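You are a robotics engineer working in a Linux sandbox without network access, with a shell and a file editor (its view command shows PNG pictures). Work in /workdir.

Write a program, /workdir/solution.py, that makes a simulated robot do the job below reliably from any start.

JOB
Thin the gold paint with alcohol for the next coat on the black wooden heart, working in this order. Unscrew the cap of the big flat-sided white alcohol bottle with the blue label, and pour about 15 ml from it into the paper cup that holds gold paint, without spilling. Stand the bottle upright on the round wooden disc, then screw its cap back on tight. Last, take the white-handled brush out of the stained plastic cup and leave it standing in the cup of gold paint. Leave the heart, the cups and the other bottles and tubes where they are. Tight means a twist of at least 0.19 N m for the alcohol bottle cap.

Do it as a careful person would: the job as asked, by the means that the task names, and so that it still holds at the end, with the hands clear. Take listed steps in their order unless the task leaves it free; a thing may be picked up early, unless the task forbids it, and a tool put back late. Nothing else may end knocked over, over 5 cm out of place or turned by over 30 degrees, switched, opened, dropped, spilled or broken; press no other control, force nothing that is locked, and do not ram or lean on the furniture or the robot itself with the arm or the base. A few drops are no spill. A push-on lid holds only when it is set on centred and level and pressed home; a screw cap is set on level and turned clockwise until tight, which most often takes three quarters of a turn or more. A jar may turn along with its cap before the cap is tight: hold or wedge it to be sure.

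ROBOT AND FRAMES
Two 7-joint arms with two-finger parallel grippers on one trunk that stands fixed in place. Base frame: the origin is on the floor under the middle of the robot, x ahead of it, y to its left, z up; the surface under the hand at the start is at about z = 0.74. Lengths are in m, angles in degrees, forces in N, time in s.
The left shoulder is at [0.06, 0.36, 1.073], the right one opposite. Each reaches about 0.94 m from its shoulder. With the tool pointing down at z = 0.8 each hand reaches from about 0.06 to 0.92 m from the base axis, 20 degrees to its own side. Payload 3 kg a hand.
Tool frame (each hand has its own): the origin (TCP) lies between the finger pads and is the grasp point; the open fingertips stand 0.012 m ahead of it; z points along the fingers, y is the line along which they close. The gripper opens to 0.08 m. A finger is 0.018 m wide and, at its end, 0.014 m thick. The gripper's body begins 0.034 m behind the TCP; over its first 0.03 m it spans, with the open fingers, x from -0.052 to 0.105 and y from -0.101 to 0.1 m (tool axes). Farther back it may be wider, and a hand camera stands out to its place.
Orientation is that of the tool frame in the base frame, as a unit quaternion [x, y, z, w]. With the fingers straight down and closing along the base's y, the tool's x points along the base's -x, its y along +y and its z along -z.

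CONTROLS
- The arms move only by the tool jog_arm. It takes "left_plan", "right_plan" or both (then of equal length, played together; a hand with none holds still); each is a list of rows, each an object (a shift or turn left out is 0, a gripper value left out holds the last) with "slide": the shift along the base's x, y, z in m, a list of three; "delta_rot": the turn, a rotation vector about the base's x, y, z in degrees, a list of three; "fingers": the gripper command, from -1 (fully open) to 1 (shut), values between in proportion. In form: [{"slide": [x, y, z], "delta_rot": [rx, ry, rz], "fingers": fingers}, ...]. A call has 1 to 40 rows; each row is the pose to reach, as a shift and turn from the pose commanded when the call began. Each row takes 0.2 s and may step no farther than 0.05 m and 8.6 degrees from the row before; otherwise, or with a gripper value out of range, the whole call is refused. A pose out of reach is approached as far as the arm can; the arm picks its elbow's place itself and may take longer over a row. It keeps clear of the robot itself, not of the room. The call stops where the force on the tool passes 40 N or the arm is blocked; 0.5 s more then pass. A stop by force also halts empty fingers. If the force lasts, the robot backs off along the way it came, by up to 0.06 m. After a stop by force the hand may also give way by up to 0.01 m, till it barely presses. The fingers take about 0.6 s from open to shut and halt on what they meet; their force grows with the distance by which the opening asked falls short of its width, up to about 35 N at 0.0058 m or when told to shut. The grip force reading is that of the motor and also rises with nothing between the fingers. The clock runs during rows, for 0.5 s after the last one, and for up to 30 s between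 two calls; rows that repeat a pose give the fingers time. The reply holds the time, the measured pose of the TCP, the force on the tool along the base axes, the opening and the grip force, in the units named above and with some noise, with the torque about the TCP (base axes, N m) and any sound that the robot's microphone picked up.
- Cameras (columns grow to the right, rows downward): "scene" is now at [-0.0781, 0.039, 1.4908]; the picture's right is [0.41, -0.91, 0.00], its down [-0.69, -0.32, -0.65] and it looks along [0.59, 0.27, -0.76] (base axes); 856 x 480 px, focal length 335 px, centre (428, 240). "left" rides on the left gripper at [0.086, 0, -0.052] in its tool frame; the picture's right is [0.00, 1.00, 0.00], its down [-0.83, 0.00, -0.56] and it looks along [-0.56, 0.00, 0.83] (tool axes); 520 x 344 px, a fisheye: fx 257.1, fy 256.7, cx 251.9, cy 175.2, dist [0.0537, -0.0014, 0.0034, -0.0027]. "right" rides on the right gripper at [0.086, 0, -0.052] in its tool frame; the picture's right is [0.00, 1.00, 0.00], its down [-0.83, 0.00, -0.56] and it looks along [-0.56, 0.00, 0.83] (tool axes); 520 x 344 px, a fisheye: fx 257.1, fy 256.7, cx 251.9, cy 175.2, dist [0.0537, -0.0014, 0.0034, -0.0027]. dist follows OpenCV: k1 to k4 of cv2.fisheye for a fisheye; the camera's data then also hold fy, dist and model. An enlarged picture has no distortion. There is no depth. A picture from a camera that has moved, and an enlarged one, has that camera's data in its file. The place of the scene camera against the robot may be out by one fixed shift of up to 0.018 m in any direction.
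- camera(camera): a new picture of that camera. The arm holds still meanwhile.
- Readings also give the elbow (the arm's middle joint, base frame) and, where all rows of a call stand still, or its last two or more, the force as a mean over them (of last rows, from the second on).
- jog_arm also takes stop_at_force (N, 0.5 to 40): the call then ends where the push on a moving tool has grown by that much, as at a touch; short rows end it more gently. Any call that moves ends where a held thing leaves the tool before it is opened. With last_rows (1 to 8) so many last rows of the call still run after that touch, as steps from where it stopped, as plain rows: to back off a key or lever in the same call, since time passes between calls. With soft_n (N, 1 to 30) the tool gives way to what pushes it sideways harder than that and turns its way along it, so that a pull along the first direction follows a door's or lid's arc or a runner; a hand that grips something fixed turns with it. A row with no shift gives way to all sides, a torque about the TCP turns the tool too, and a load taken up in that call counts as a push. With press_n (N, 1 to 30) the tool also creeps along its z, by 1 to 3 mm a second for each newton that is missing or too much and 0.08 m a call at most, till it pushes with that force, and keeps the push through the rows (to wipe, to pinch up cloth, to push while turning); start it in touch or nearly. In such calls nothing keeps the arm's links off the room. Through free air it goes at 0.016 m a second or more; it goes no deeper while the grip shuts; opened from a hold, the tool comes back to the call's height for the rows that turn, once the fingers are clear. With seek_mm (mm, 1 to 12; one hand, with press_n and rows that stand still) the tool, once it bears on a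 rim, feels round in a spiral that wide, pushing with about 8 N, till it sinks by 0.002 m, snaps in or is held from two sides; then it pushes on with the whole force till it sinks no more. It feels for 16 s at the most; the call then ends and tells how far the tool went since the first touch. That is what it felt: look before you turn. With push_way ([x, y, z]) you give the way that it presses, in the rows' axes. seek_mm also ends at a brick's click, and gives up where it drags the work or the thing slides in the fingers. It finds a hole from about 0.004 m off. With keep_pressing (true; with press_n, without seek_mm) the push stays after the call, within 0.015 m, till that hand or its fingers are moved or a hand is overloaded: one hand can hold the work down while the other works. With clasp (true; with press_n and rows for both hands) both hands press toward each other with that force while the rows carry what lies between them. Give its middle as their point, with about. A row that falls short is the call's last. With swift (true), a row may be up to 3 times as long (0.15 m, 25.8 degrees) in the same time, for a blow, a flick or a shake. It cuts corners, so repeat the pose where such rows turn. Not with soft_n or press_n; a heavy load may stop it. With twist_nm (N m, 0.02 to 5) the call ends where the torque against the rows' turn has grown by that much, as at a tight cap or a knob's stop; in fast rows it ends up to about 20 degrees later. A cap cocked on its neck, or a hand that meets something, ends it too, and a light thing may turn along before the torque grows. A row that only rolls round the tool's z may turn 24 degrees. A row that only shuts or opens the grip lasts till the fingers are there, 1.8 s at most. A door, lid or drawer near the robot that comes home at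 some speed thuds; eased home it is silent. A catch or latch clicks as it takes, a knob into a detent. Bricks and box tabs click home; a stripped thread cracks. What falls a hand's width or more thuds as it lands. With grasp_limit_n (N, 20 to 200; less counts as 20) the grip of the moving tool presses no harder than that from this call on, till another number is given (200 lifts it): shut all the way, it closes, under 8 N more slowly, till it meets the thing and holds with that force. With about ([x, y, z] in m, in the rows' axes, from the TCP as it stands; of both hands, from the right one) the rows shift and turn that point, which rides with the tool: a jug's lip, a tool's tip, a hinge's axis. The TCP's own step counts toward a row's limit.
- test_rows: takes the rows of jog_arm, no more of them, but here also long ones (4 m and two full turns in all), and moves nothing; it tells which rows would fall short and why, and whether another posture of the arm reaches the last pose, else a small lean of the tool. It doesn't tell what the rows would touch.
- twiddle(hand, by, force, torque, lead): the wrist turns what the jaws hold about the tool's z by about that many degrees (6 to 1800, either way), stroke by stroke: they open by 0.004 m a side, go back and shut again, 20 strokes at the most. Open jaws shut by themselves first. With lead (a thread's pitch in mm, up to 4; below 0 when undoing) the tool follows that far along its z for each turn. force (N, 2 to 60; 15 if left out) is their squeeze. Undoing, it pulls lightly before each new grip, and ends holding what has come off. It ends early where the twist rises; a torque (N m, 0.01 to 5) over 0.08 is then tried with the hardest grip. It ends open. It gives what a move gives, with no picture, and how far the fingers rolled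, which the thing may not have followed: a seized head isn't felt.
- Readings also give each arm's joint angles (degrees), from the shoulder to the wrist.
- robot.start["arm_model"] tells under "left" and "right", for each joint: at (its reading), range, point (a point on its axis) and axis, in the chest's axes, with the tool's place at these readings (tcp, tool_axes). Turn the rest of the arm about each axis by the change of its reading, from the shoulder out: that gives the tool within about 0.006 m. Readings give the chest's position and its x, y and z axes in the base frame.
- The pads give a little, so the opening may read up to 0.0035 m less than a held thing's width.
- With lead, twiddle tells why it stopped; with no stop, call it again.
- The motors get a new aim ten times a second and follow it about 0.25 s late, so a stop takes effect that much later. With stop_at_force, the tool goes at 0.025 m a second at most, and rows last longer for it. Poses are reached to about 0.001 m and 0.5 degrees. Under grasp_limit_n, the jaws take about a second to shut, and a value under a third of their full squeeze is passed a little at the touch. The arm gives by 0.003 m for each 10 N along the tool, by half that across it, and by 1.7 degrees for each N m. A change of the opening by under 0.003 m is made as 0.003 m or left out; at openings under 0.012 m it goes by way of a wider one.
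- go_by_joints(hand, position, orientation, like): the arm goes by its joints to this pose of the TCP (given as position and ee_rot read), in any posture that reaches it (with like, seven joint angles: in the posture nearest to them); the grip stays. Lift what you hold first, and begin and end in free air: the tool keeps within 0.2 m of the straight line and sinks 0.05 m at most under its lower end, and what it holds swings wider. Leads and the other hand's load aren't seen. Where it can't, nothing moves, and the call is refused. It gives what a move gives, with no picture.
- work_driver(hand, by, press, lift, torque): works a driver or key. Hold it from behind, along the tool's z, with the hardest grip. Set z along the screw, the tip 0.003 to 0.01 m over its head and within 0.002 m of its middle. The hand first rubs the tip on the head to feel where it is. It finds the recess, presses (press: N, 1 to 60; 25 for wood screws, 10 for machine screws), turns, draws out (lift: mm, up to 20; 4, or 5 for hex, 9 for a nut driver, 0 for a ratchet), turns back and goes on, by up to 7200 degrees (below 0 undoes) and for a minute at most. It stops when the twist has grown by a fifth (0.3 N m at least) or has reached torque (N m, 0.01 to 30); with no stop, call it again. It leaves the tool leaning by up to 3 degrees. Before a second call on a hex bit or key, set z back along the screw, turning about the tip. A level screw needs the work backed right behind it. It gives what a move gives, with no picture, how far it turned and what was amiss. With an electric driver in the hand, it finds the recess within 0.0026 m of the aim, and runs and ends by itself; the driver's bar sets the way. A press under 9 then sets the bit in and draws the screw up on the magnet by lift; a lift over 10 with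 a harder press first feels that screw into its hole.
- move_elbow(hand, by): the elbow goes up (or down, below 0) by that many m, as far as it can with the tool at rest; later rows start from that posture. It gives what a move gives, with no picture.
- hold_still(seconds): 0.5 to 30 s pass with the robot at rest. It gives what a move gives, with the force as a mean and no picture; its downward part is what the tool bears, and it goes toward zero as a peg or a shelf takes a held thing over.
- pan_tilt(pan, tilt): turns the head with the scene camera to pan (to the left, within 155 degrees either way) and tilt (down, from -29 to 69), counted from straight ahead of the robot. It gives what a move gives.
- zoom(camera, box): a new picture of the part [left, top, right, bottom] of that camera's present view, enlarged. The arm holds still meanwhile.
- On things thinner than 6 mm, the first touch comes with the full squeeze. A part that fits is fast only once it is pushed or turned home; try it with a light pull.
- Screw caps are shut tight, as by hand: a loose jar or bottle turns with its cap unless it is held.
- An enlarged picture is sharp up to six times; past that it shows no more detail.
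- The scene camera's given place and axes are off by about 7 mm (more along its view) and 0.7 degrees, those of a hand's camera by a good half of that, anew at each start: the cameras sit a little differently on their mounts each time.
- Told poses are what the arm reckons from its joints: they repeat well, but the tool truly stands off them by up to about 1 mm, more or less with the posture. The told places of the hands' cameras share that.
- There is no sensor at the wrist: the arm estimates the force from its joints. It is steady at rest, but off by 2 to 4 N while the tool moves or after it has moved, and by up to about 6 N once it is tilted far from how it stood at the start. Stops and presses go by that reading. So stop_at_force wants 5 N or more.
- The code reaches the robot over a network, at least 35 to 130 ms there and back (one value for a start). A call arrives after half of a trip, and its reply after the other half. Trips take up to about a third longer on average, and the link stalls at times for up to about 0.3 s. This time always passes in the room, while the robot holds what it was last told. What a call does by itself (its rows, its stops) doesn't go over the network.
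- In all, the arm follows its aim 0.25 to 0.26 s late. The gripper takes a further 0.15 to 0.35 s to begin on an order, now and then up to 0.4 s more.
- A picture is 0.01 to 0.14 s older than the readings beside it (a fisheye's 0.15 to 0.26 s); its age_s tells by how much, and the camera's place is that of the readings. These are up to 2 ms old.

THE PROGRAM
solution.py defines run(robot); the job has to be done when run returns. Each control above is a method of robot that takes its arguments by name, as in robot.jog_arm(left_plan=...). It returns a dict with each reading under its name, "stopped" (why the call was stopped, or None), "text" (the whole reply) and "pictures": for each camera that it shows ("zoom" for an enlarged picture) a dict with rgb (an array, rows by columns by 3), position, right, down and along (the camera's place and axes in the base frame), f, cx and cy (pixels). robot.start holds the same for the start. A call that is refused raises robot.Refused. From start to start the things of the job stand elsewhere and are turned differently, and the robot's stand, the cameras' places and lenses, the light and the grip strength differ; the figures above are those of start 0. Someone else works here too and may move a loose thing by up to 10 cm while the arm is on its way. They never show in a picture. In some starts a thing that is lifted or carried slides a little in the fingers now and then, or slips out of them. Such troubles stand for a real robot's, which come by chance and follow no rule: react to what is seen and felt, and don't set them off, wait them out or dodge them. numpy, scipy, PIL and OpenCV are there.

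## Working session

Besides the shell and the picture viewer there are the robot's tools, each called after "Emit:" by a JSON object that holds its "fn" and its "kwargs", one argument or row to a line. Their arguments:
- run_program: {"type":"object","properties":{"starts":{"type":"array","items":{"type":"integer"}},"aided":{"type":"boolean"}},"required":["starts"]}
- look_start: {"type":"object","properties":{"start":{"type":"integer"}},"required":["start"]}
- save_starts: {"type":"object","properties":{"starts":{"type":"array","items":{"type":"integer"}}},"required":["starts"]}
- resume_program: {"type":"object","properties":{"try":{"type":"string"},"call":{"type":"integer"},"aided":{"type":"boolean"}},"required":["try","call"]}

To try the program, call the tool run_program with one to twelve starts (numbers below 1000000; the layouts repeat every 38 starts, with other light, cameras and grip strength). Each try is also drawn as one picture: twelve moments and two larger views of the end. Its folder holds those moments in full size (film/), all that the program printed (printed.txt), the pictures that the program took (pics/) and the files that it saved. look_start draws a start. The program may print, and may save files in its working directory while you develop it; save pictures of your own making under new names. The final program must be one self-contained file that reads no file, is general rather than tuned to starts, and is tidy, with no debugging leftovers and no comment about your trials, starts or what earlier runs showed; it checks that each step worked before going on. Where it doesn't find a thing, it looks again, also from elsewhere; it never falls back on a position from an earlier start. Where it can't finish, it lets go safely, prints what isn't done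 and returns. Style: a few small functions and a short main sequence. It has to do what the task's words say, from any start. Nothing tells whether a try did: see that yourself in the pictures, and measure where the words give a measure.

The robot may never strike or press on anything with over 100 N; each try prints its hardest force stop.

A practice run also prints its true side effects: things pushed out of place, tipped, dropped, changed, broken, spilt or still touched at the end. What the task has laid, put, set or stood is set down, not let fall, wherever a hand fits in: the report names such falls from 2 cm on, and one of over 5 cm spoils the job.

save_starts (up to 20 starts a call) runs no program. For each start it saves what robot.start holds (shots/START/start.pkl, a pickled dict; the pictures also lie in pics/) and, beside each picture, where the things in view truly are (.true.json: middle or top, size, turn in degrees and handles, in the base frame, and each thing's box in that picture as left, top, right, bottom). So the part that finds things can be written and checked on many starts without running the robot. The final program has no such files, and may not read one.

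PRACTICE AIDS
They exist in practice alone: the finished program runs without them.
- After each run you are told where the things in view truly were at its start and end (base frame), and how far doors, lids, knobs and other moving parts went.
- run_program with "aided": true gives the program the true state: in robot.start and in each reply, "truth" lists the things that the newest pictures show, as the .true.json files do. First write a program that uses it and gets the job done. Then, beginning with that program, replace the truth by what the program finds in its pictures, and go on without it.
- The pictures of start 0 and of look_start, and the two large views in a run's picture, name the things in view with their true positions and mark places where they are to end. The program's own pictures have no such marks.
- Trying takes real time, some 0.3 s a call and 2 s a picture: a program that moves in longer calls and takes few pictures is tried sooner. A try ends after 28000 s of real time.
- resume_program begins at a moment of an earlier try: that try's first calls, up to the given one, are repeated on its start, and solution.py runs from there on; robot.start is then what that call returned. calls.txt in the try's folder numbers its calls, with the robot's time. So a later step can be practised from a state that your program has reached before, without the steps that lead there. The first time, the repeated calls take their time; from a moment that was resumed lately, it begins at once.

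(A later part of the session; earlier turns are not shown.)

View /tmp/m.png

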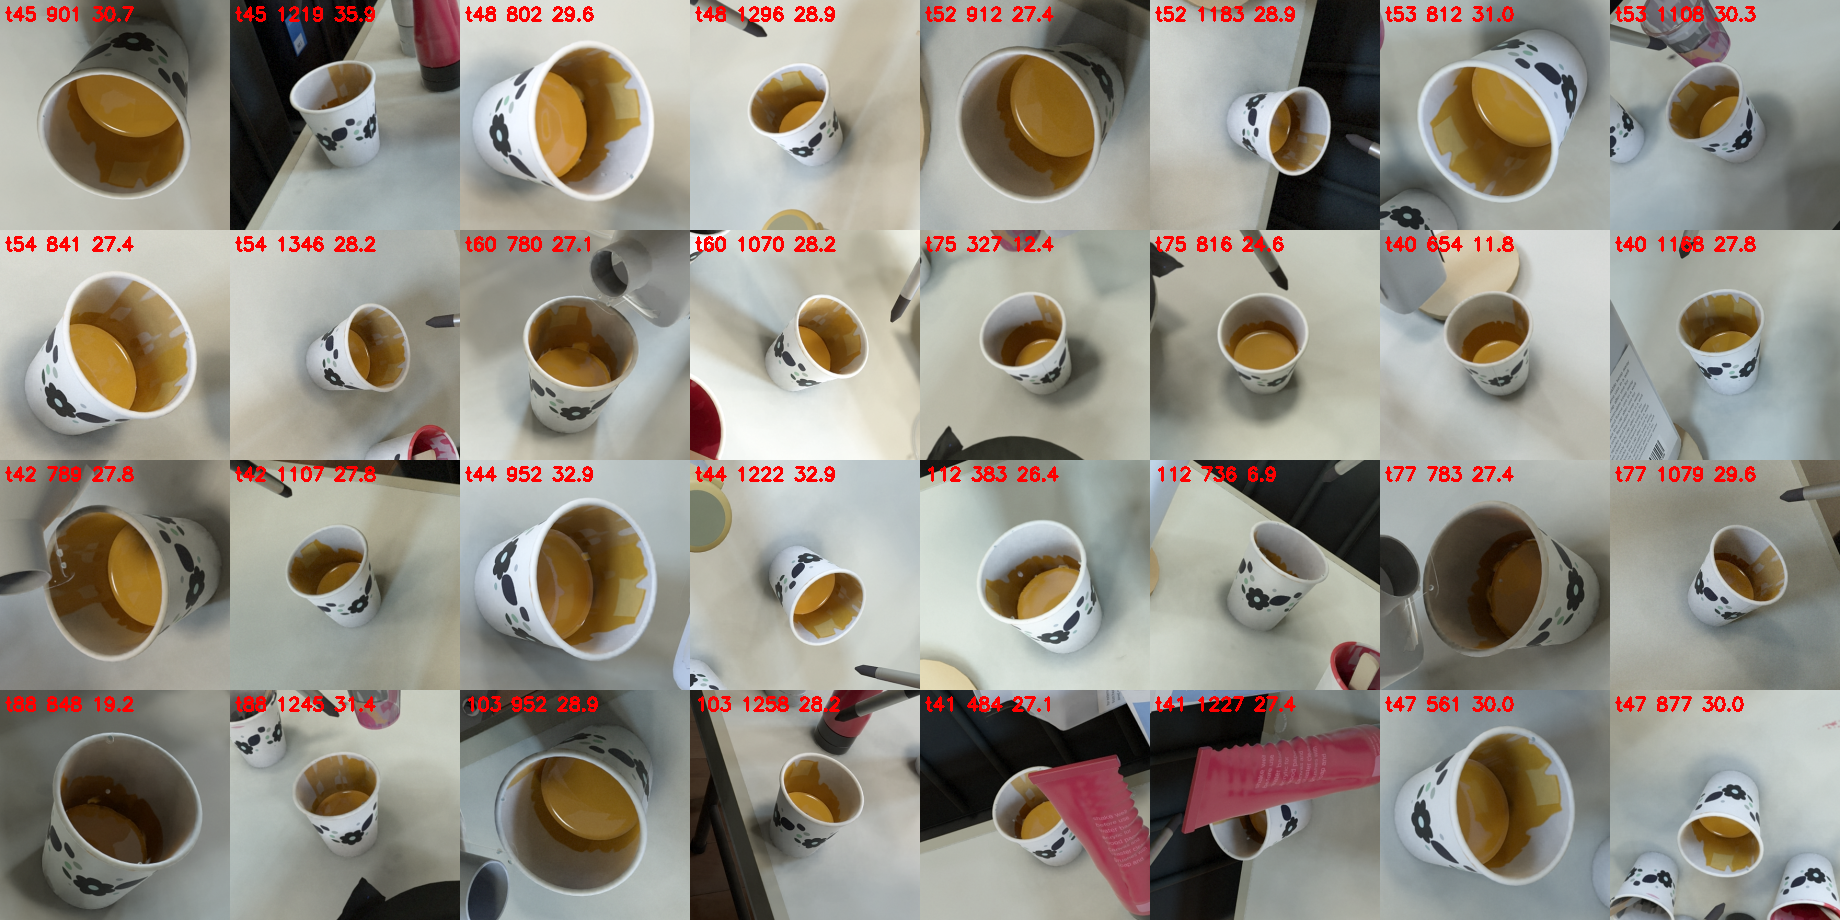

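```bash
cd /workdir; wc -l src/*.py; cat dev/build.sh; cat dev/x_run.py; ls runs | tail -20
```

```text
   78 src/10_base.py
  338 src/20_arm.py
  106 src/25_view.py
  269 src/28_things.py
   56 src/29_calibrate.py
  117 src/30_room.py
   90 src/35_survey.py
  138 src/40_handling.py
  183 src/50_open.py
   59 src/55_carry.py
  149 src/60_pour.py
  107 src/70_close.py
   39 src/80_brush.py
   66 src/90_main.py
 1795 total
#!/bin/bash
# build.sh [extra.py] : solution.py = src/*.py + extra
cd /workdir; cat src/[0-9]*.py > dev/core.py; cat dev/core.py $1 > solution.py; python3 -m py_compile solution.py && wc -l solution.py


# ---- development wrapper
import sys,time,pickle,glob,traceback; sys.path.insert(0,'/workdir/dev'); from harness import Logged
np.set_printoptions(precision=4,suppress=True,linewidth=160)
_run,_survey,_attempt,_content,_slid,_dose,_screw=run,survey,attempt,Cup.content,slid,dose,screw_on
G={}
def survey(arms,things):
    G['arms']=arms; room=arms[0].room
    for f in glob.glob('/workdir/dev/cache/*.pkl'):
        c=pickle.load(open(f,'rb'))
        if np.abs(np.array(c['key'])-G['key']).max()<0.0003:
            for a in arms: a.mount=c['mounts'][a.side]
            for t in room.things:
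                if type(t).__name__ in c['poses']: t.pose=c['poses'][type(t).__name__]
            room.points,room.white,room.paper,room.known=c['points'].astype(float),c['white'],c['paper'],c['known']; room.set_height(c['height'])
            t=things[3]; t.pose=pose(t.place)@turn(z=np.degrees(np.arctan2(*t.brush.pose[1::-1,2])))
            for a in arms: a.park()
            return
    _survey(arms,things)
    pickle.dump(dict(key=G['key'],mounts={a.side:a.mount for a in arms},poses={type(t).__name__:t.pose for t in room.things},points=room.points.astype(np.float32),white=room.white,paper=room.paper,known=room.known,height=room.height),open('survey.pkl','wb'))
def snap(tag):
    arms=G['arms']; n=G['robot'].n; room=arms[0].room
    things=G['things']
    pickle.dump(dict(state={k:v for k,v in arms[0].state.items() if k!='pictures'},key=G['key'],tag=tag,things=[dict(vars(t),brush=None) for t in things],inroom=[things.index(t) for t in room.things],
        held=[(None if a.held is None else things.index(a.held),a.grasp,a.mount) for a in arms],room=(room.points.astype(np.float32),room.white,room.paper,room.known,room.height)),open(f'snap_{tag}.pkl','wb'))
    print(f"[{tag} t={arms[0].state['clock']:.0f}]",end=' ',flush=True)
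def attempt(step,arms,tumbler,tries=4):
    G['arms']=arms; k=G['k']=G.get('k',-1)+1
    if not k:
        f=sys._getframe(1).f_locals; G['things']=things=[f[n] for n in('bottle','cap','cup','disc','brush','tumbler')]
        if G['snap']:
            s=G['snap']; room=arms[0].room; room.things=[things[i] for i in s['inroom']]; room.points,room.white,room.paper,room.known,h=s['room']
            for t,v in zip(things,s['things']): vars(t).update({a:b for a,b in v.items() if a!='brush'})
            room.set_height(h)
            for a,(i,g,m) in zip(arms,s['held']): a.held=None if i is None else things[i]; a.grasp=g; a.mount=m
    if G['snap'] and k<int(G['snap']['tag']) or k>LAST: return True
    if k: arms[0].call('hold_still',seconds=0.51); snap(k)
    def traced():
        try: step()
        except Trouble as e: print('<',*[f.name for f in traceback.extract_tb(e.__traceback__)][2:],f"t={arms[0].state['clock']:.0f}>",end=' '); raise
    return _attempt(traced,arms,tumbler,TRIES)
def content(s,v):
    G['view']=v; r=_content(s,v); G.setdefault('ml',[]).append(r); return r
Cup.content=content
NAMES={'alcohol bottle':('alcohol bottle',0.083),'cap':('alcohol bottle cap',0.0075),'brush':('art brush',0.08)}
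def slid(a,*v):
    th=a.held; name,z=NAMES[th.name]; before=th.pose.copy(); G['robot'].truth.pop(name,None); g0=a.grasp.copy()
    r=_slid(a,*v); t=G['robot'].truth.get(name)
    G.setdefault('slids',[]).append(dict(side=a.side,n=len(v),clock=a.state['clock'],before=before,after=th.pose,grasp=g0,name=th.name,truth=t)); pickle.dump(G['slids'],open('slids.pkl','wb'))
    e=[0,0]
    if t: e=[np.linalg.norm(T[:3]@[0,0,z,1]-t['centre'])*1000 for T in(before,th.pose)]
    if r or e[0]>4: print(f"slid {th.name[:5]} {r*1000:.0f} t={a.state['clock']:.0f}"+(f" err {e[0]:.0f}>{e[1]:.0f} tilt {np.degrees(np.arccos(th.pose[2,2].clip(-1,1)))-t['tilt']:.0f};" if t else ';'),end=' ')
    return r
_update,_set_cap_on,_lower=Flow.update,set_cap_on,Arm.lower
def update(f,tilt,m):
    _update(f,tilt,m); G['tilt']=tilt; G['m']=m
    if abs(m)>0.7: print(f"{tilt:.1f}:{m:.1f}/{DOSE-f.missing():.1f}",end=' ')
    if m>1.5 or (m<-1.5 and not G.get('neg')):
        G['neg']=m<0 or G.get('neg'); cup=G['things'][2]; out=[]
        for s in (3,3,4,6): G['arms'][0].call('hold_still',seconds=s); out.append(round(float(_content(cup,G['view'])-cup.paint),1))
        print(out,end=' ')
Flow.update=update
def dose(arm,bottle,cup,plan):
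    print('dose',arm.side,plan[:2],end=' '); _dose(arm,bottle,cup,plan); print('paint',round(cup.paint,1),'h',round(np.interp(G['tilt'],TILTS,plan[2:]),3),end=' ')
def lower(a,d):
    G['low']=G.get('low',0)+1; return _lower(a,d)
Arm.lower=lower
def set_cap_on(arm,bottle,cap,arc):
    G['low']=0; b=bottle.place.copy(); _set_cap_on(arm,bottle,cap,arc)
    print('pecks',G['low'],'off(tool)',((bottle.place-b)@arm.pose[:3,:3]*1000).round(1),'z',round(1000*(arm.pose[2,3]-(bottle.pose@arc[2])[2,3]),1),end=' ')
def screw_on(arm,*a):
    r=_screw(arm,*a); print('screwed',round(r),'two' if arm.other.held else 'one',end=' '); return r
_tip=tip
def tip(arm,cup,plan,*tilts,spin=20):
    if STREAM and spin==12 and 2<G.get('m',0)<10:
        _tip(arm,cup,plan,*tilts[:2],spin=spin); h=np.interp(tilts[0],TILTS,plan[2:]); v=G['view'].enlarged(cup.top+UP*h/2,h/2+0.04)
        G.setdefault('streams',[]).append(dict(clock=arm.state['clock'],plan=plan,cup=cup.pose,bottle=arm.held.pose,tilt=tilts[0],rgb=v.rgb,pose=v.pose,focal=v.focal,centre=v.centre)); pickle.dump(G['streams'],open('streams.pkl','wb'))
        return _tip(arm,cup,plan,tilts[-1],spin=spin)
    _tip(arm,cup,plan,*tilts,spin=spin)
STREAM=False
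_pour=pour
def pour(arms,bottle,cup,disc):
    _pour(arms,bottle,cup,disc); out=[]
    for s in (1,8): arms[0].call('hold_still',seconds=s); out.append(round(float(_content(cup,G['view'])-cup.paint),1))
    print('final',out,end=' ')
LAST,TRIES=9,4
def run(robot):
    robot=G['robot']=Logged(robot); G['snap']=None
    if 'arm_model' not in robot.start:
        for f in glob.glob('/workdir/runs/*/snap_*.pkl'):
            s=pickle.load(open(f,'rb'))
            if s['state']['clock']==robot.start['clock'] and s['state']['left_position']==robot.start['left_position']: G['snap']=s
        robot.start=dict(G['snap']['state'],**robot.start); G['key']=G['snap']['key']
    else: G['key']=robot.start['pictures']['left']['position']
    _run(robot)
032_start74
032_start75
033_start103
033_start112
033_start113
033_start77
033_start88
033_start98
034_start112
034_start40
034_start42
034_start44
034_start60
034_start75
035_start45
035_start48
035_start49
035_start52
035_start53
035_start54
```

```bash
cd /workdir; cat src/10_base.py src/20_arm.py
```

```text
"""Thin the gold paint: open the alcohol bottle, pour 15 ml, stand it on the disc, cap it, move the brush.

The hand cameras survey the table, calibrate themselves on it and map what stands there.
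Every reach is then planned against that map, and every step is checked by sight or touch.
"""
import contextlib
import copy
import functools
import itertools

import cv2
import numpy as np
from scipy import interpolate, ndimage, optimize, spatial
from scipy.spatial.transform import Rotation

TABLE = 0.74
UP = np.array([0.0, 0.0, 1.0])
RNG = np.random.default_rng(0)


class Trouble(Exception):
    """A step could not be done."""


# ---------------------------------------------------------------- geometry

def unit(v):
    v = np.asarray(v, float)
    return v / (np.linalg.norm(v, axis=-1, keepdims=True) + 1e-12)


def turn(x=0.0, y=0.0, z=0.0):
    """The pose that turns by this rotation vector (degrees)."""
    return pose(rotation=Rotation.from_rotvec([x, y, z], degrees=True).as_matrix())


def pose(position=(0, 0, 0), rotation=np.eye(3)):
    T = np.eye(4)
    T[:3, :3], T[:3, 3] = rotation, position
    return T


def apply(T, points):
    """Points (n, 3) carried by one pose or by a stack of poses."""
    return points @ np.swapaxes(T[..., :3, :3], -1, -2) + T[..., None, :3, 3]


def raised(T, height):
    return pose(UP * height) @ T


def difference(a, b):
    """Shift and rotation vector (degrees) that lead from pose a to pose b."""
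    rotation = Rotation.from_matrix(b[:3, :3] @ a[:3, :3].T)
    return b[:3, 3] - a[:3, 3], rotation.as_rotvec(degrees=True)


def between(a, b, count):
    """count poses on the straight way from a (left out) to b."""
    shift, spin = difference(a, b)
    return [pose(a[:3, 3] + s * shift, turn(*s * spin)[:3, :3] @ a[:3, :3])
            for s in np.linspace(0, 1, count + 1)[1:]]


def slant(pitch, camera_up=True):
    """A tool that points along +x, pitch degrees below level, its jaws closing level."""
    return turn(y=90 + pitch) @ turn(z=180 * camera_up)


def ring(radius, height=0.0, count=32):
    a = np.linspace(0, 2 * np.pi, count, endpoint=False)
    return np.stack([radius * np.cos(a), radius * np.sin(a), np.full(count, height)], 1)


def ranked(scores, limit=None):
    """Indices of the finite scores, best first."""
    order = np.argsort(-scores)
    return order[np.isfinite(scores[order])][:limit]


# ---------------------------------------------------------------- the arms

CAMERA = pose([0.086, 0, -0.052]) @ turn(y=-34.25) @ turn(z=90)   # in the tool frame
# Balls that cover the hand: x, y, z in the tool frame, and radius.
HAND = np.array([(0, y, z, 0.024) for z in (-0.056, -0.092) for y in np.linspace(-0.083, 0.083, 7)]
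                + [(0, 0, z, 0.048) for z in (-0.135, -0.175, -0.215, -0.255)]
                + [(-0.039, y, z, 0.018) for y in (-0.0105, 0.0105) for z in (-0.0525, -0.0735)]
                + [(0.092, 0, -0.065, 0.021), (0.058, 0, -0.082, 0.013), (0, -0.068, -0.128, 0.029), (0, 0.068, -0.128, 0.029)])
# Balls that cover the links: at a joint, then so far along two joint axes (mirrored for the other arm), and radius.
LINKS = [(1, 1, 0.06, 2, 0, 0.08), (1, 1, -0.06, 2, 0, 0.08), (2, 1, 0, 2, 0, 0.07),
         (3, 3, 0.055, 4, 0, 0.072), (3, 3, -0.055, 4, 0, 0.072),
         (4, 4, 0.37, 5, 0, 0.065), (4, 4, 0.30, 5, 0, 0.062), (4, 4, 0.24, 5, 0.005, 0.06),
         (4, 4, 0.18, 5, 0.045, 0.052), (4, 4, 0.12, 5, 0.072, 0.046), (4, 4, 0.06, 5, 0.082, 0.05),
         (4, 4, 0, 5, 0.075, 0.062), (4, 4, 0, 5, 0.01, 0.058)]
FINGER = [(0.007, 0.005, 0.012), (0.011, -0.007, 0.014), (0.019, -0.02, 0.016), (0.024, -0.032, 0.016)]
NO_LOAD = np.zeros((0, 4))
OPEN = 0.08
ELBOW_FOLD, WRIST_FOLD = 160, 5       # bent farther, the arm comes too near itself


class Arm:
    """One arm: its kinematics, its clearance from the room, and its moves."""

    def __init__(self, robot, state, side, room):
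        self.robot, self.state, self.side, self.room = robot, state, side, room
        self.sign = 1 if side == 'left' else -1
        model, chest = state['arm_model'][side], np.array(state['chest position'])
        self.zero = np.array(model['at'])
        self.low, self.high = np.array(model['range']).T
        self.high[3], self.low[5] = ELBOW_FOLD, WRIST_FOLD
        self.points, self.axes = model['point'] + chest, unit(model['axis'])
        self.tool = pose(model['tcp'] + chest, Rotation.from_matrix(np.transpose(model['tool_axes'])).as_matrix())
        self.column = np.array([(*self.points[0, :2], z, 0.095) for z in np.arange(TABLE + 0.05, 1.1, 0.07)] + [(*chest, 0.07)])
        self.other = None
        self.held = None
        self.grasp = np.eye(4)       # pose of what the hand holds, in the tool frame
        self.mount = np.eye(4)       # true pose of the hand camera in its nominal frame

    def read(self, name):
        return np.array(self.state[f'{self.side}_{name}'])

    @property
    def joints(self):
        return self.read('joint angles')

    @property
    def pose(self):
        return pose(self.read('position'), Rotation.from_quat(self.read('ee_rot')).as_matrix())

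    @property
    def load(self):
        return NO_LOAD if self.held is None else self.held.carried(self.grasp)

    @property
    def parked(self):
        """The posture in which it waits: high up, and as far out to its side as there is room."""
        out = 40.0 if self.room.sides[self.side] > 0.72 else 18.0
        return np.array([-out, -38, 0, 132, 0, 86, -out])

    @property
    def rest(self):
        return self.bulk(self.parked, opening=OPEN, load=NO_LOAD)

    def forward(self, q):
        """Tool poses, joint points and joint axes for the postures q (n, 7)."""
        angles = np.radians(np.atleast_2d(q) - self.zero)[:, :, None, None]
        R, t = np.tile(np.eye(3), (len(angles), 1, 1)), np.zeros((len(angles), 3))
        points, axes = np.empty((2, len(angles), 7, 3))
        for i, (point, axis) in enumerate(zip(self.points, self.axes)):
            K = np.cross(np.eye(3), axis)
            points[:, i], axes[:, i] = R @ point + t, R @ axis
            R = R @ (np.eye(3) + np.sin(angles[:, i]) * K + (1 - np.cos(angles[:, i])) * (K @ K))
            t = points[:, i] - R @ point
        T = np.tile(np.eye(4), (len(angles), 1, 1))
        T[:, :3, :3], T[:, :3, 3] = R, t
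        return T @ self.tool, points, axes

    def solve(self, q, error, rows=slice(0, 6), rounds=6):
        """Least joint steps, as the robot takes them, that cancel these rows of error(tool poses)."""
        for _ in range(rounds):
            T, points, axes = self.forward(q)
            J = np.concatenate([np.cross(axes, T[:, None, :3, 3] - points), axes], 2)[:, :, rows]
            e = error(T)
            gram = J.transpose(0, 2, 1) @ J + 1e-4 * np.eye(J.shape[2])
            step = np.degrees(J @ np.linalg.solve(gram, e[..., None]))[..., 0]
            q = np.clip(q + step / np.maximum(1, np.abs(step).max(1, keepdims=True) / 25), self.low, self.high)
        return q, np.abs(e).max(1) < 0.002

    def inverse(self, goals, q, rounds=6):
        def error(T):
            spin = Rotation.from_matrix(goals[:, :3, :3] @ T[:, :3, :3].transpose(0, 2, 1))
            return np.concatenate([goals[:, :3, 3] - T[:, :3, 3], spin.as_rotvec()], 1)
        return self.solve(q, error, rounds=rounds)

    def balls(self, q, opening=None, load=None):
        """Centres (n, k, 3) and radii (k) of balls over the links, the hand and its load, in that order."""
        half = (self.read('opening') if opening is None else opening) / 2
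        fingers = [(0, s * (half + y), z, 0.012) for s in (-1, 1) for y, z in ((0.006, 0.003), (0.017, -0.021))]
        carried = np.vstack([HAND, fingers, self.load if load is None else load])
        T, points, axes = self.forward(q)
        links = [points[:, j] + self.sign * (s * axes[:, a] - t * axes[:, b]) for j, a, s, b, t, _ in LINKS]
        centres = np.concatenate([np.stack(links, 1), apply(T, carried[:, :3])], 1)
        return centres, np.concatenate([[link[-1] for link in LINKS], carried[:, 3]])

    def outline(self):
        """Balls (base frame) that cover what the hand camera sees of its own fingers."""
        half = self.read('opening') / 2
        balls = np.array([(0, s * (half + y), z, r) for s in (-1, 1) for y, z, r in FINGER])
        return np.column_stack([apply(self.pose, balls[:, :3]), balls[:, 3]])

    def bulk(self, q=None, **how):
        """Balls (base frame) that cover the arm in these postures, or in its present one."""
        centres, radii = self.balls(self.joints if q is None else q, **how)
        return np.column_stack([centres.reshape(-1, 3), np.tile(radii, len(centres))])

    def clearance(self, q, opening=None, load=None, skip=(), partner=None, exact=False):
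        """How far each posture keeps from the room (but for the things in skip) and from the robot.

        partner holds the balls to assume for the other arm. In exact moves the hand may come nearer."""
        centres, radii = self.balls(q, opening, load)
        body = len(LINKS) + len(HAND)
        rest = np.vstack([self.other.column, self.other.bulk() if partner is None else partner])
        gaps = ball_distance(centres, rest) - radii
        gaps[:, 2:] = np.minimum(gaps[:, 2:], self.room.distance(centres[:, 2:], [*skip, self.held, self.other.held]) - radii[2:])
        gaps[:, 8:] = np.minimum(gaps[:, 8:], ball_distance(centres[:, 8:], self.column) - radii[8:] - 0.01)
        gaps[:, len(LINKS):] *= 1 + 0.3 * exact
        gaps[:, body:body + 4] *= 1 + 1.5 * exact
        return np.minimum(gaps.min(1), (centres[:, :body, 2] - radii[:body] - TABLE).min(1) * (1 + 1.5 * exact))

    def trace(self, paths, q, need, how):
        """Follow each path from near its posture in q: the score, whether the margins are kept, and the postures.

        The score grows with the clearance and the room left in the joints, and falls as the elbow swings out."""
        q, alive = self.inverse(paths[:, 0], q, 22)
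        ways, score, kept = np.repeat(q[:, None], paths.shape[1], 1), np.full(len(q), np.inf), alive.copy()
        for step in range(paths.shape[1]):
            i = np.flatnonzero(alive)
            if not len(i):
                break
            last = ways[i, step - 1]
            ways[i, step], reached = self.inverse(paths[i, step], last, 5)
            q = ways[i, step]
            room = np.minimum(np.minimum(q - self.low, self.high - q).min(1), q[:, 3] - 30)
            gap = self.clearance(q, exact=True, **how)
            alive[i] = reached & (gap > need - 0.03) & (np.abs(q - last).max(1) < 35)
            kept[i] &= (gap > need) & (room > 500 * need)
            score[i] = np.minimum(score[i], np.minimum(gap / 0.03, 1) + np.minimum(0.6, np.minimum(room / 40, room / 10 - 0.9)))
        score -= 0.0004 * np.abs(ways[:, 0] - self.joints).sum(1) + 0.003 * np.abs(ways[..., 2]).max(1)
        return np.where(alive, score, -np.inf), kept & alive, ways

    def postures(self, paths, need=0.01, seeds=12, **how):
        """For each path of tool poses (c, m, 4, 4), the score of the best way along it (-inf: none) and its postures.

        The search begins with random postures and then varies the most promising ones."""
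        which = np.repeat(np.arange(len(paths)), seeds)
        q = RNG.uniform(self.low, self.high, (len(which), 7)) * [.6, .9, .7, 1, 1, .9, 1]
        q[:, 3], q[::seeds] = 110, self.joints
        best, ways = np.full(len(paths), -np.inf), np.zeros((*paths.shape[:2], 7))
        for spread in (25, 10, 0):
            score, kept, found = self.trace(paths[which], q, need, how)
            for i in ranked(np.where(kept, score, -np.inf)):
                if score[i] > best[which[i]]:
                    best[which[i]], ways[which[i]] = score[i], found[i]
            order = ranked(score)
            firsts = np.sort(np.unique(which[order], return_index=True)[1])
            parents = np.repeat(order[firsts][:len(paths) // 6 + 3], seeds)
            if not len(parents):
                break
            which, q = which[parents], found[parents, 0] + RNG.normal(0, spread, (len(parents), 7))
        return best, ways

    def vantages(self, target, bearings=range(0, 360, 30), slopes=(30, 45, 60, 75), reaches=(0.28, 0.38, 0.52), partner=None):
        """Postures, with their scores, in which the hand camera has a free sight of the target."""
        offsets = np.array([(turn(z=bearing) @ turn(y=-slope))[:3, 0] * reach
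                            for bearing, slope, reach in itertools.product(bearings, slopes, reaches)])
        lines = target + np.linspace(0.15, 1, 18)[:, None] * offsets[:, None]
        partner = self.other.bulk() if partner is None else partner
        gaps = self.room.distance(lines)
        free = np.minimum(gaps, ball_distance(lines, partner))[:, 4:].min(1)
        merits = np.minimum(free, 0.04) * 25 + np.minimum(gaps.min(1), 0.02) * 50 + np.minimum(unit(offsets)[:, 2], 0.7) * 3
        merits = np.where(free > 0.01, merits - 4 * np.linalg.norm(offsets, axis=1), -np.inf)
        tools = aimed(target + offsets, target)
        scores, ways = self.postures(tools[:, None], need=0.015, seeds=3, partner=partner)
        return scores + np.repeat(merits, len(tools) // len(merits)), ways

    def route(self, goal, upright=None, count=24):
        """Postures that lead clear of everything to the posture goal, or None.

        upright is a direction in the tool frame that has to keep pointing up."""
        ends = np.array([self.joints, goal])
        heights = self.forward(ends)[0][:, 2, 3]
        s, fine = np.linspace(0, 1, count), np.linspace(0, 1, 4 * count - 3)
        need = np.minimum(0.025, self.clearance(ends) - 0.002)
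        if need[1] < -0.002:
            return None
        need = np.minimum(0.025, np.minimum(need[0] + 0.1 * s, need[1] + 0.1 * (1 - s)))
        for tries, spread in ((12, 10), (120, 45), (400, 80)):
            bend = np.linspace(0, 1, tries)[:, None, None] * np.sin(np.pi * s)[:, None]
            q = ends[0] + np.outer(s, ends[1] - ends[0]) + bend * RNG.normal(0, spread, (tries, 1, 7))
            z = (np.interp(s, [0, 1], heights) + bend[..., 0] * RNG.uniform(0, 0.3, (tries, 1))).ravel()

            def error(T):
                lean = [] if upright is None else np.cross(T[:, :3, :3] @ upright, UP).T[:2]
                return np.column_stack([z - T[:, 2, 3], *lean])
            q, ok = self.solve(q.reshape(-1, 7), error, slice(2, 3 if upright is None else 5), 10)
            ok &= self.clearance(q) > np.tile(need, tries)
            q = q.reshape(tries, count, 7)
            q[:, -1] = goal
            steps = np.abs(np.diff(q, axis=1)).max(2)
            good = ok.reshape(tries, count)[:, 1:-1].all(1) & (steps.max(1) < 22)
            for i in ranked(np.where(good, -steps.sum(1), -np.inf), 10):
                route = interpolate.interp1d(s, q[i], axis=0)(fine)
                if (self.clearance(route) > np.interp(fine, s, need) - 0.005).all():
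                    return route
        return None

    def call(self, control, **arguments):
        reply = getattr(self.robot, control)(**arguments)
        self.state.update(reply)
        if self.held is not None:
            self.held.pose = self.pose @ self.grasp
        return reply

    def follow(self, route, upright=None):
        """Drive along a route in hops, the shorter the nearer it passes to anything."""
        tools, gaps, at = self.forward(route)[0], self.clearance(route), 0

        def safe(end):
            line = np.linspace(route[at], route[end], end - at + 1)
            if upright is not None and (self.forward(line)[0][:, 2, :3] @ upright).min() < 0.998:
                return False
            gap = self.clearance(line)
            return (gap > np.minimum(gaps[at:end + 1] - 0.002, 0.04)).all() and np.ptp(line, axis=0).max() < 6 + 600 * gap.min()
        while at < len(route) - 1:
            at = max([at + 1, *itertools.takewhile(safe, range(at + 2, len(route)))])
            reply = self.call('go_by_joints', hand=self.side, position=tools[at, :3, 3].tolist(),
                              orientation=Rotation.from_matrix(tools[at, :3, :3]).as_quat().tolist(),
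                              like=route[at].tolist())
            if reply['stopped']:
                raise Trouble(f'the {self.side} arm was stopped on its way: {reply["stopped"]}')

    def head_for(self, scores, goals):
        """Go to the best of these postures that can be reached; tells which, or None."""
        upright = self.pose[2, :3] if isinstance(self.held, Bottle) else None
        for i in ranked(scores, 8):
            route = self.route(goals[i], upright)
            if route is not None:
                with contextlib.suppress(self.robot.Refused):
                    self.follow(route, upright)
                    return i
        return None

    def travel(self, scores, ways):
        """Go to the start of the best of these ways that can be reached; tells which."""
        i = self.head_for(scores, ways[:, 0])
        if i is None:
            raise Trouble(f'the {self.side} arm finds no clear way')
        return i

    def move(self, *goals, speed=0.1, spin=25, opening=None, **options):
        """Straight moves through the goals at speed (m/s) and spin (degrees/s); tells why it stopped."""
        poses = [self.pose]
        for goal in goals:
            shift, angle = map(np.linalg.norm, difference(poses[-1], goal))
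            poses += between(poses[-1], goal, int(np.ceil(max(shift / speed, angle / spin, 0.01) / 0.2)))
        grip = {} if opening is None else {'fingers': 1 - 2 * opening / OPEN}
        for i in range(0, len(poses) - 1, 40):
            steps = [difference(poses[i], p) for p in poses[i + 1:i + 41]]
            rows = [{'slide': s.tolist(), 'delta_rot': r.tolist(), **grip} for s, r in steps]
            reply = self.call('jog_arm', **{f'{self.side}_plan': rows}, **options)
            if reply['stopped']:
                return reply['stopped']
            if 'out of reach' in reply['text'] and np.linalg.norm(difference(self.pose, poses[i + len(rows)])[0]) > 0.003:
                raise Trouble(f'the {self.side} arm falls short')
        return None

    def grip(self, opening, **options):
        """Set the jaws (0 shuts them); tells how far open they then are."""
        self.call('jog_arm', **{f'{self.side}_plan': [{'fingers': 1 - 2 * opening / OPEN}]}, **options)
        return float(self.read('opening'))

    def hold(self, thing):
        """Count the thing, as it now lies, as part of the hand."""
        self.held, self.grasp = thing, np.linalg.inv(self.pose) @ thing.pose

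    def release(self, opening):
        self.held = None
        self.grip(opening)

    def lower(self, depth):
        """Sink by depth at most, till the hand or its load bears on something; tells whether it did."""
        goal = raised(self.pose, -depth)
        for _ in range(4):
            height = self.pose[2, 3]
            stopped = self.move(goal, speed=0.01, stop_at_force=6)
            if not stopped or height - self.pose[2, 3] < 0.002:
                break
        return bool(stopped)

    def picture(self):
        self.call('hold_still', seconds=0.5)
        return View(self.robot.camera(camera=self.side)['pictures'][self.side], self)

    def look(self, thing):
        """A picture, and an enlarged one of the thing."""
        view = self.picture()
        return [view, view.enlarged((thing.place + thing.top) / 2, 0.045 + 0.3 * thing.circle[1] + thing.circle[0])]

    def park(self):
        """Go up and out of the way; where the arms bar each other, they give way by turns."""
        for arm in (self, self.other) * 6:
            if np.abs(self.joints - self.parked).max() < 8:
                return
            if not isinstance(arm.held, Bottle):
                goals = np.clip(RNG.normal(arm.joints, 15, (300, 7)), arm.low + 8, arm.high - 8)
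                goals[0] = arm.parked
                merits = np.minimum(arm.clearance(goals), 0.06) - np.abs(goals - goals[0]).mean(1) / 1000
                arm.head_for(merits + (np.arange(300) == 0), goals)
        raise Trouble(f'the {self.side} arm finds no way back')


def aimed(eyes, targets, rolls=range(0, 360, 30)):
    """Tool poses that put the hand camera at each eye, facing its target, in each of the rolls."""
    eyes, targets = np.broadcast_arrays(np.atleast_2d(eyes), targets)
    along = unit(targets - eyes)
    right = unit(np.cross(along, [0.6, 0.8, 0]))
    cameras = np.array([pose(*p) for p in zip(eyes, np.stack([right, np.cross(along, right), along], 2))])
    tools = np.array([turn(z=roll) @ turn(x=-10) @ np.linalg.inv(CAMERA) for roll in rolls])
    return (cameras[:, None] @ tools).reshape(-1, 4, 4)


def ball_distance(points, balls):
    """Distance of each point from the nearest of the balls (m, 4)."""
    parts = np.array_split(points.reshape(-1, 3), points.size * len(balls) // 6000000 + 1)
    gaps = [(spatial.distance.cdist(part, balls[:, :3]) - balls[:, 3]).min(1) for part in parts]
    return np.concatenate(gaps).reshape(points.shape[:-1])
```

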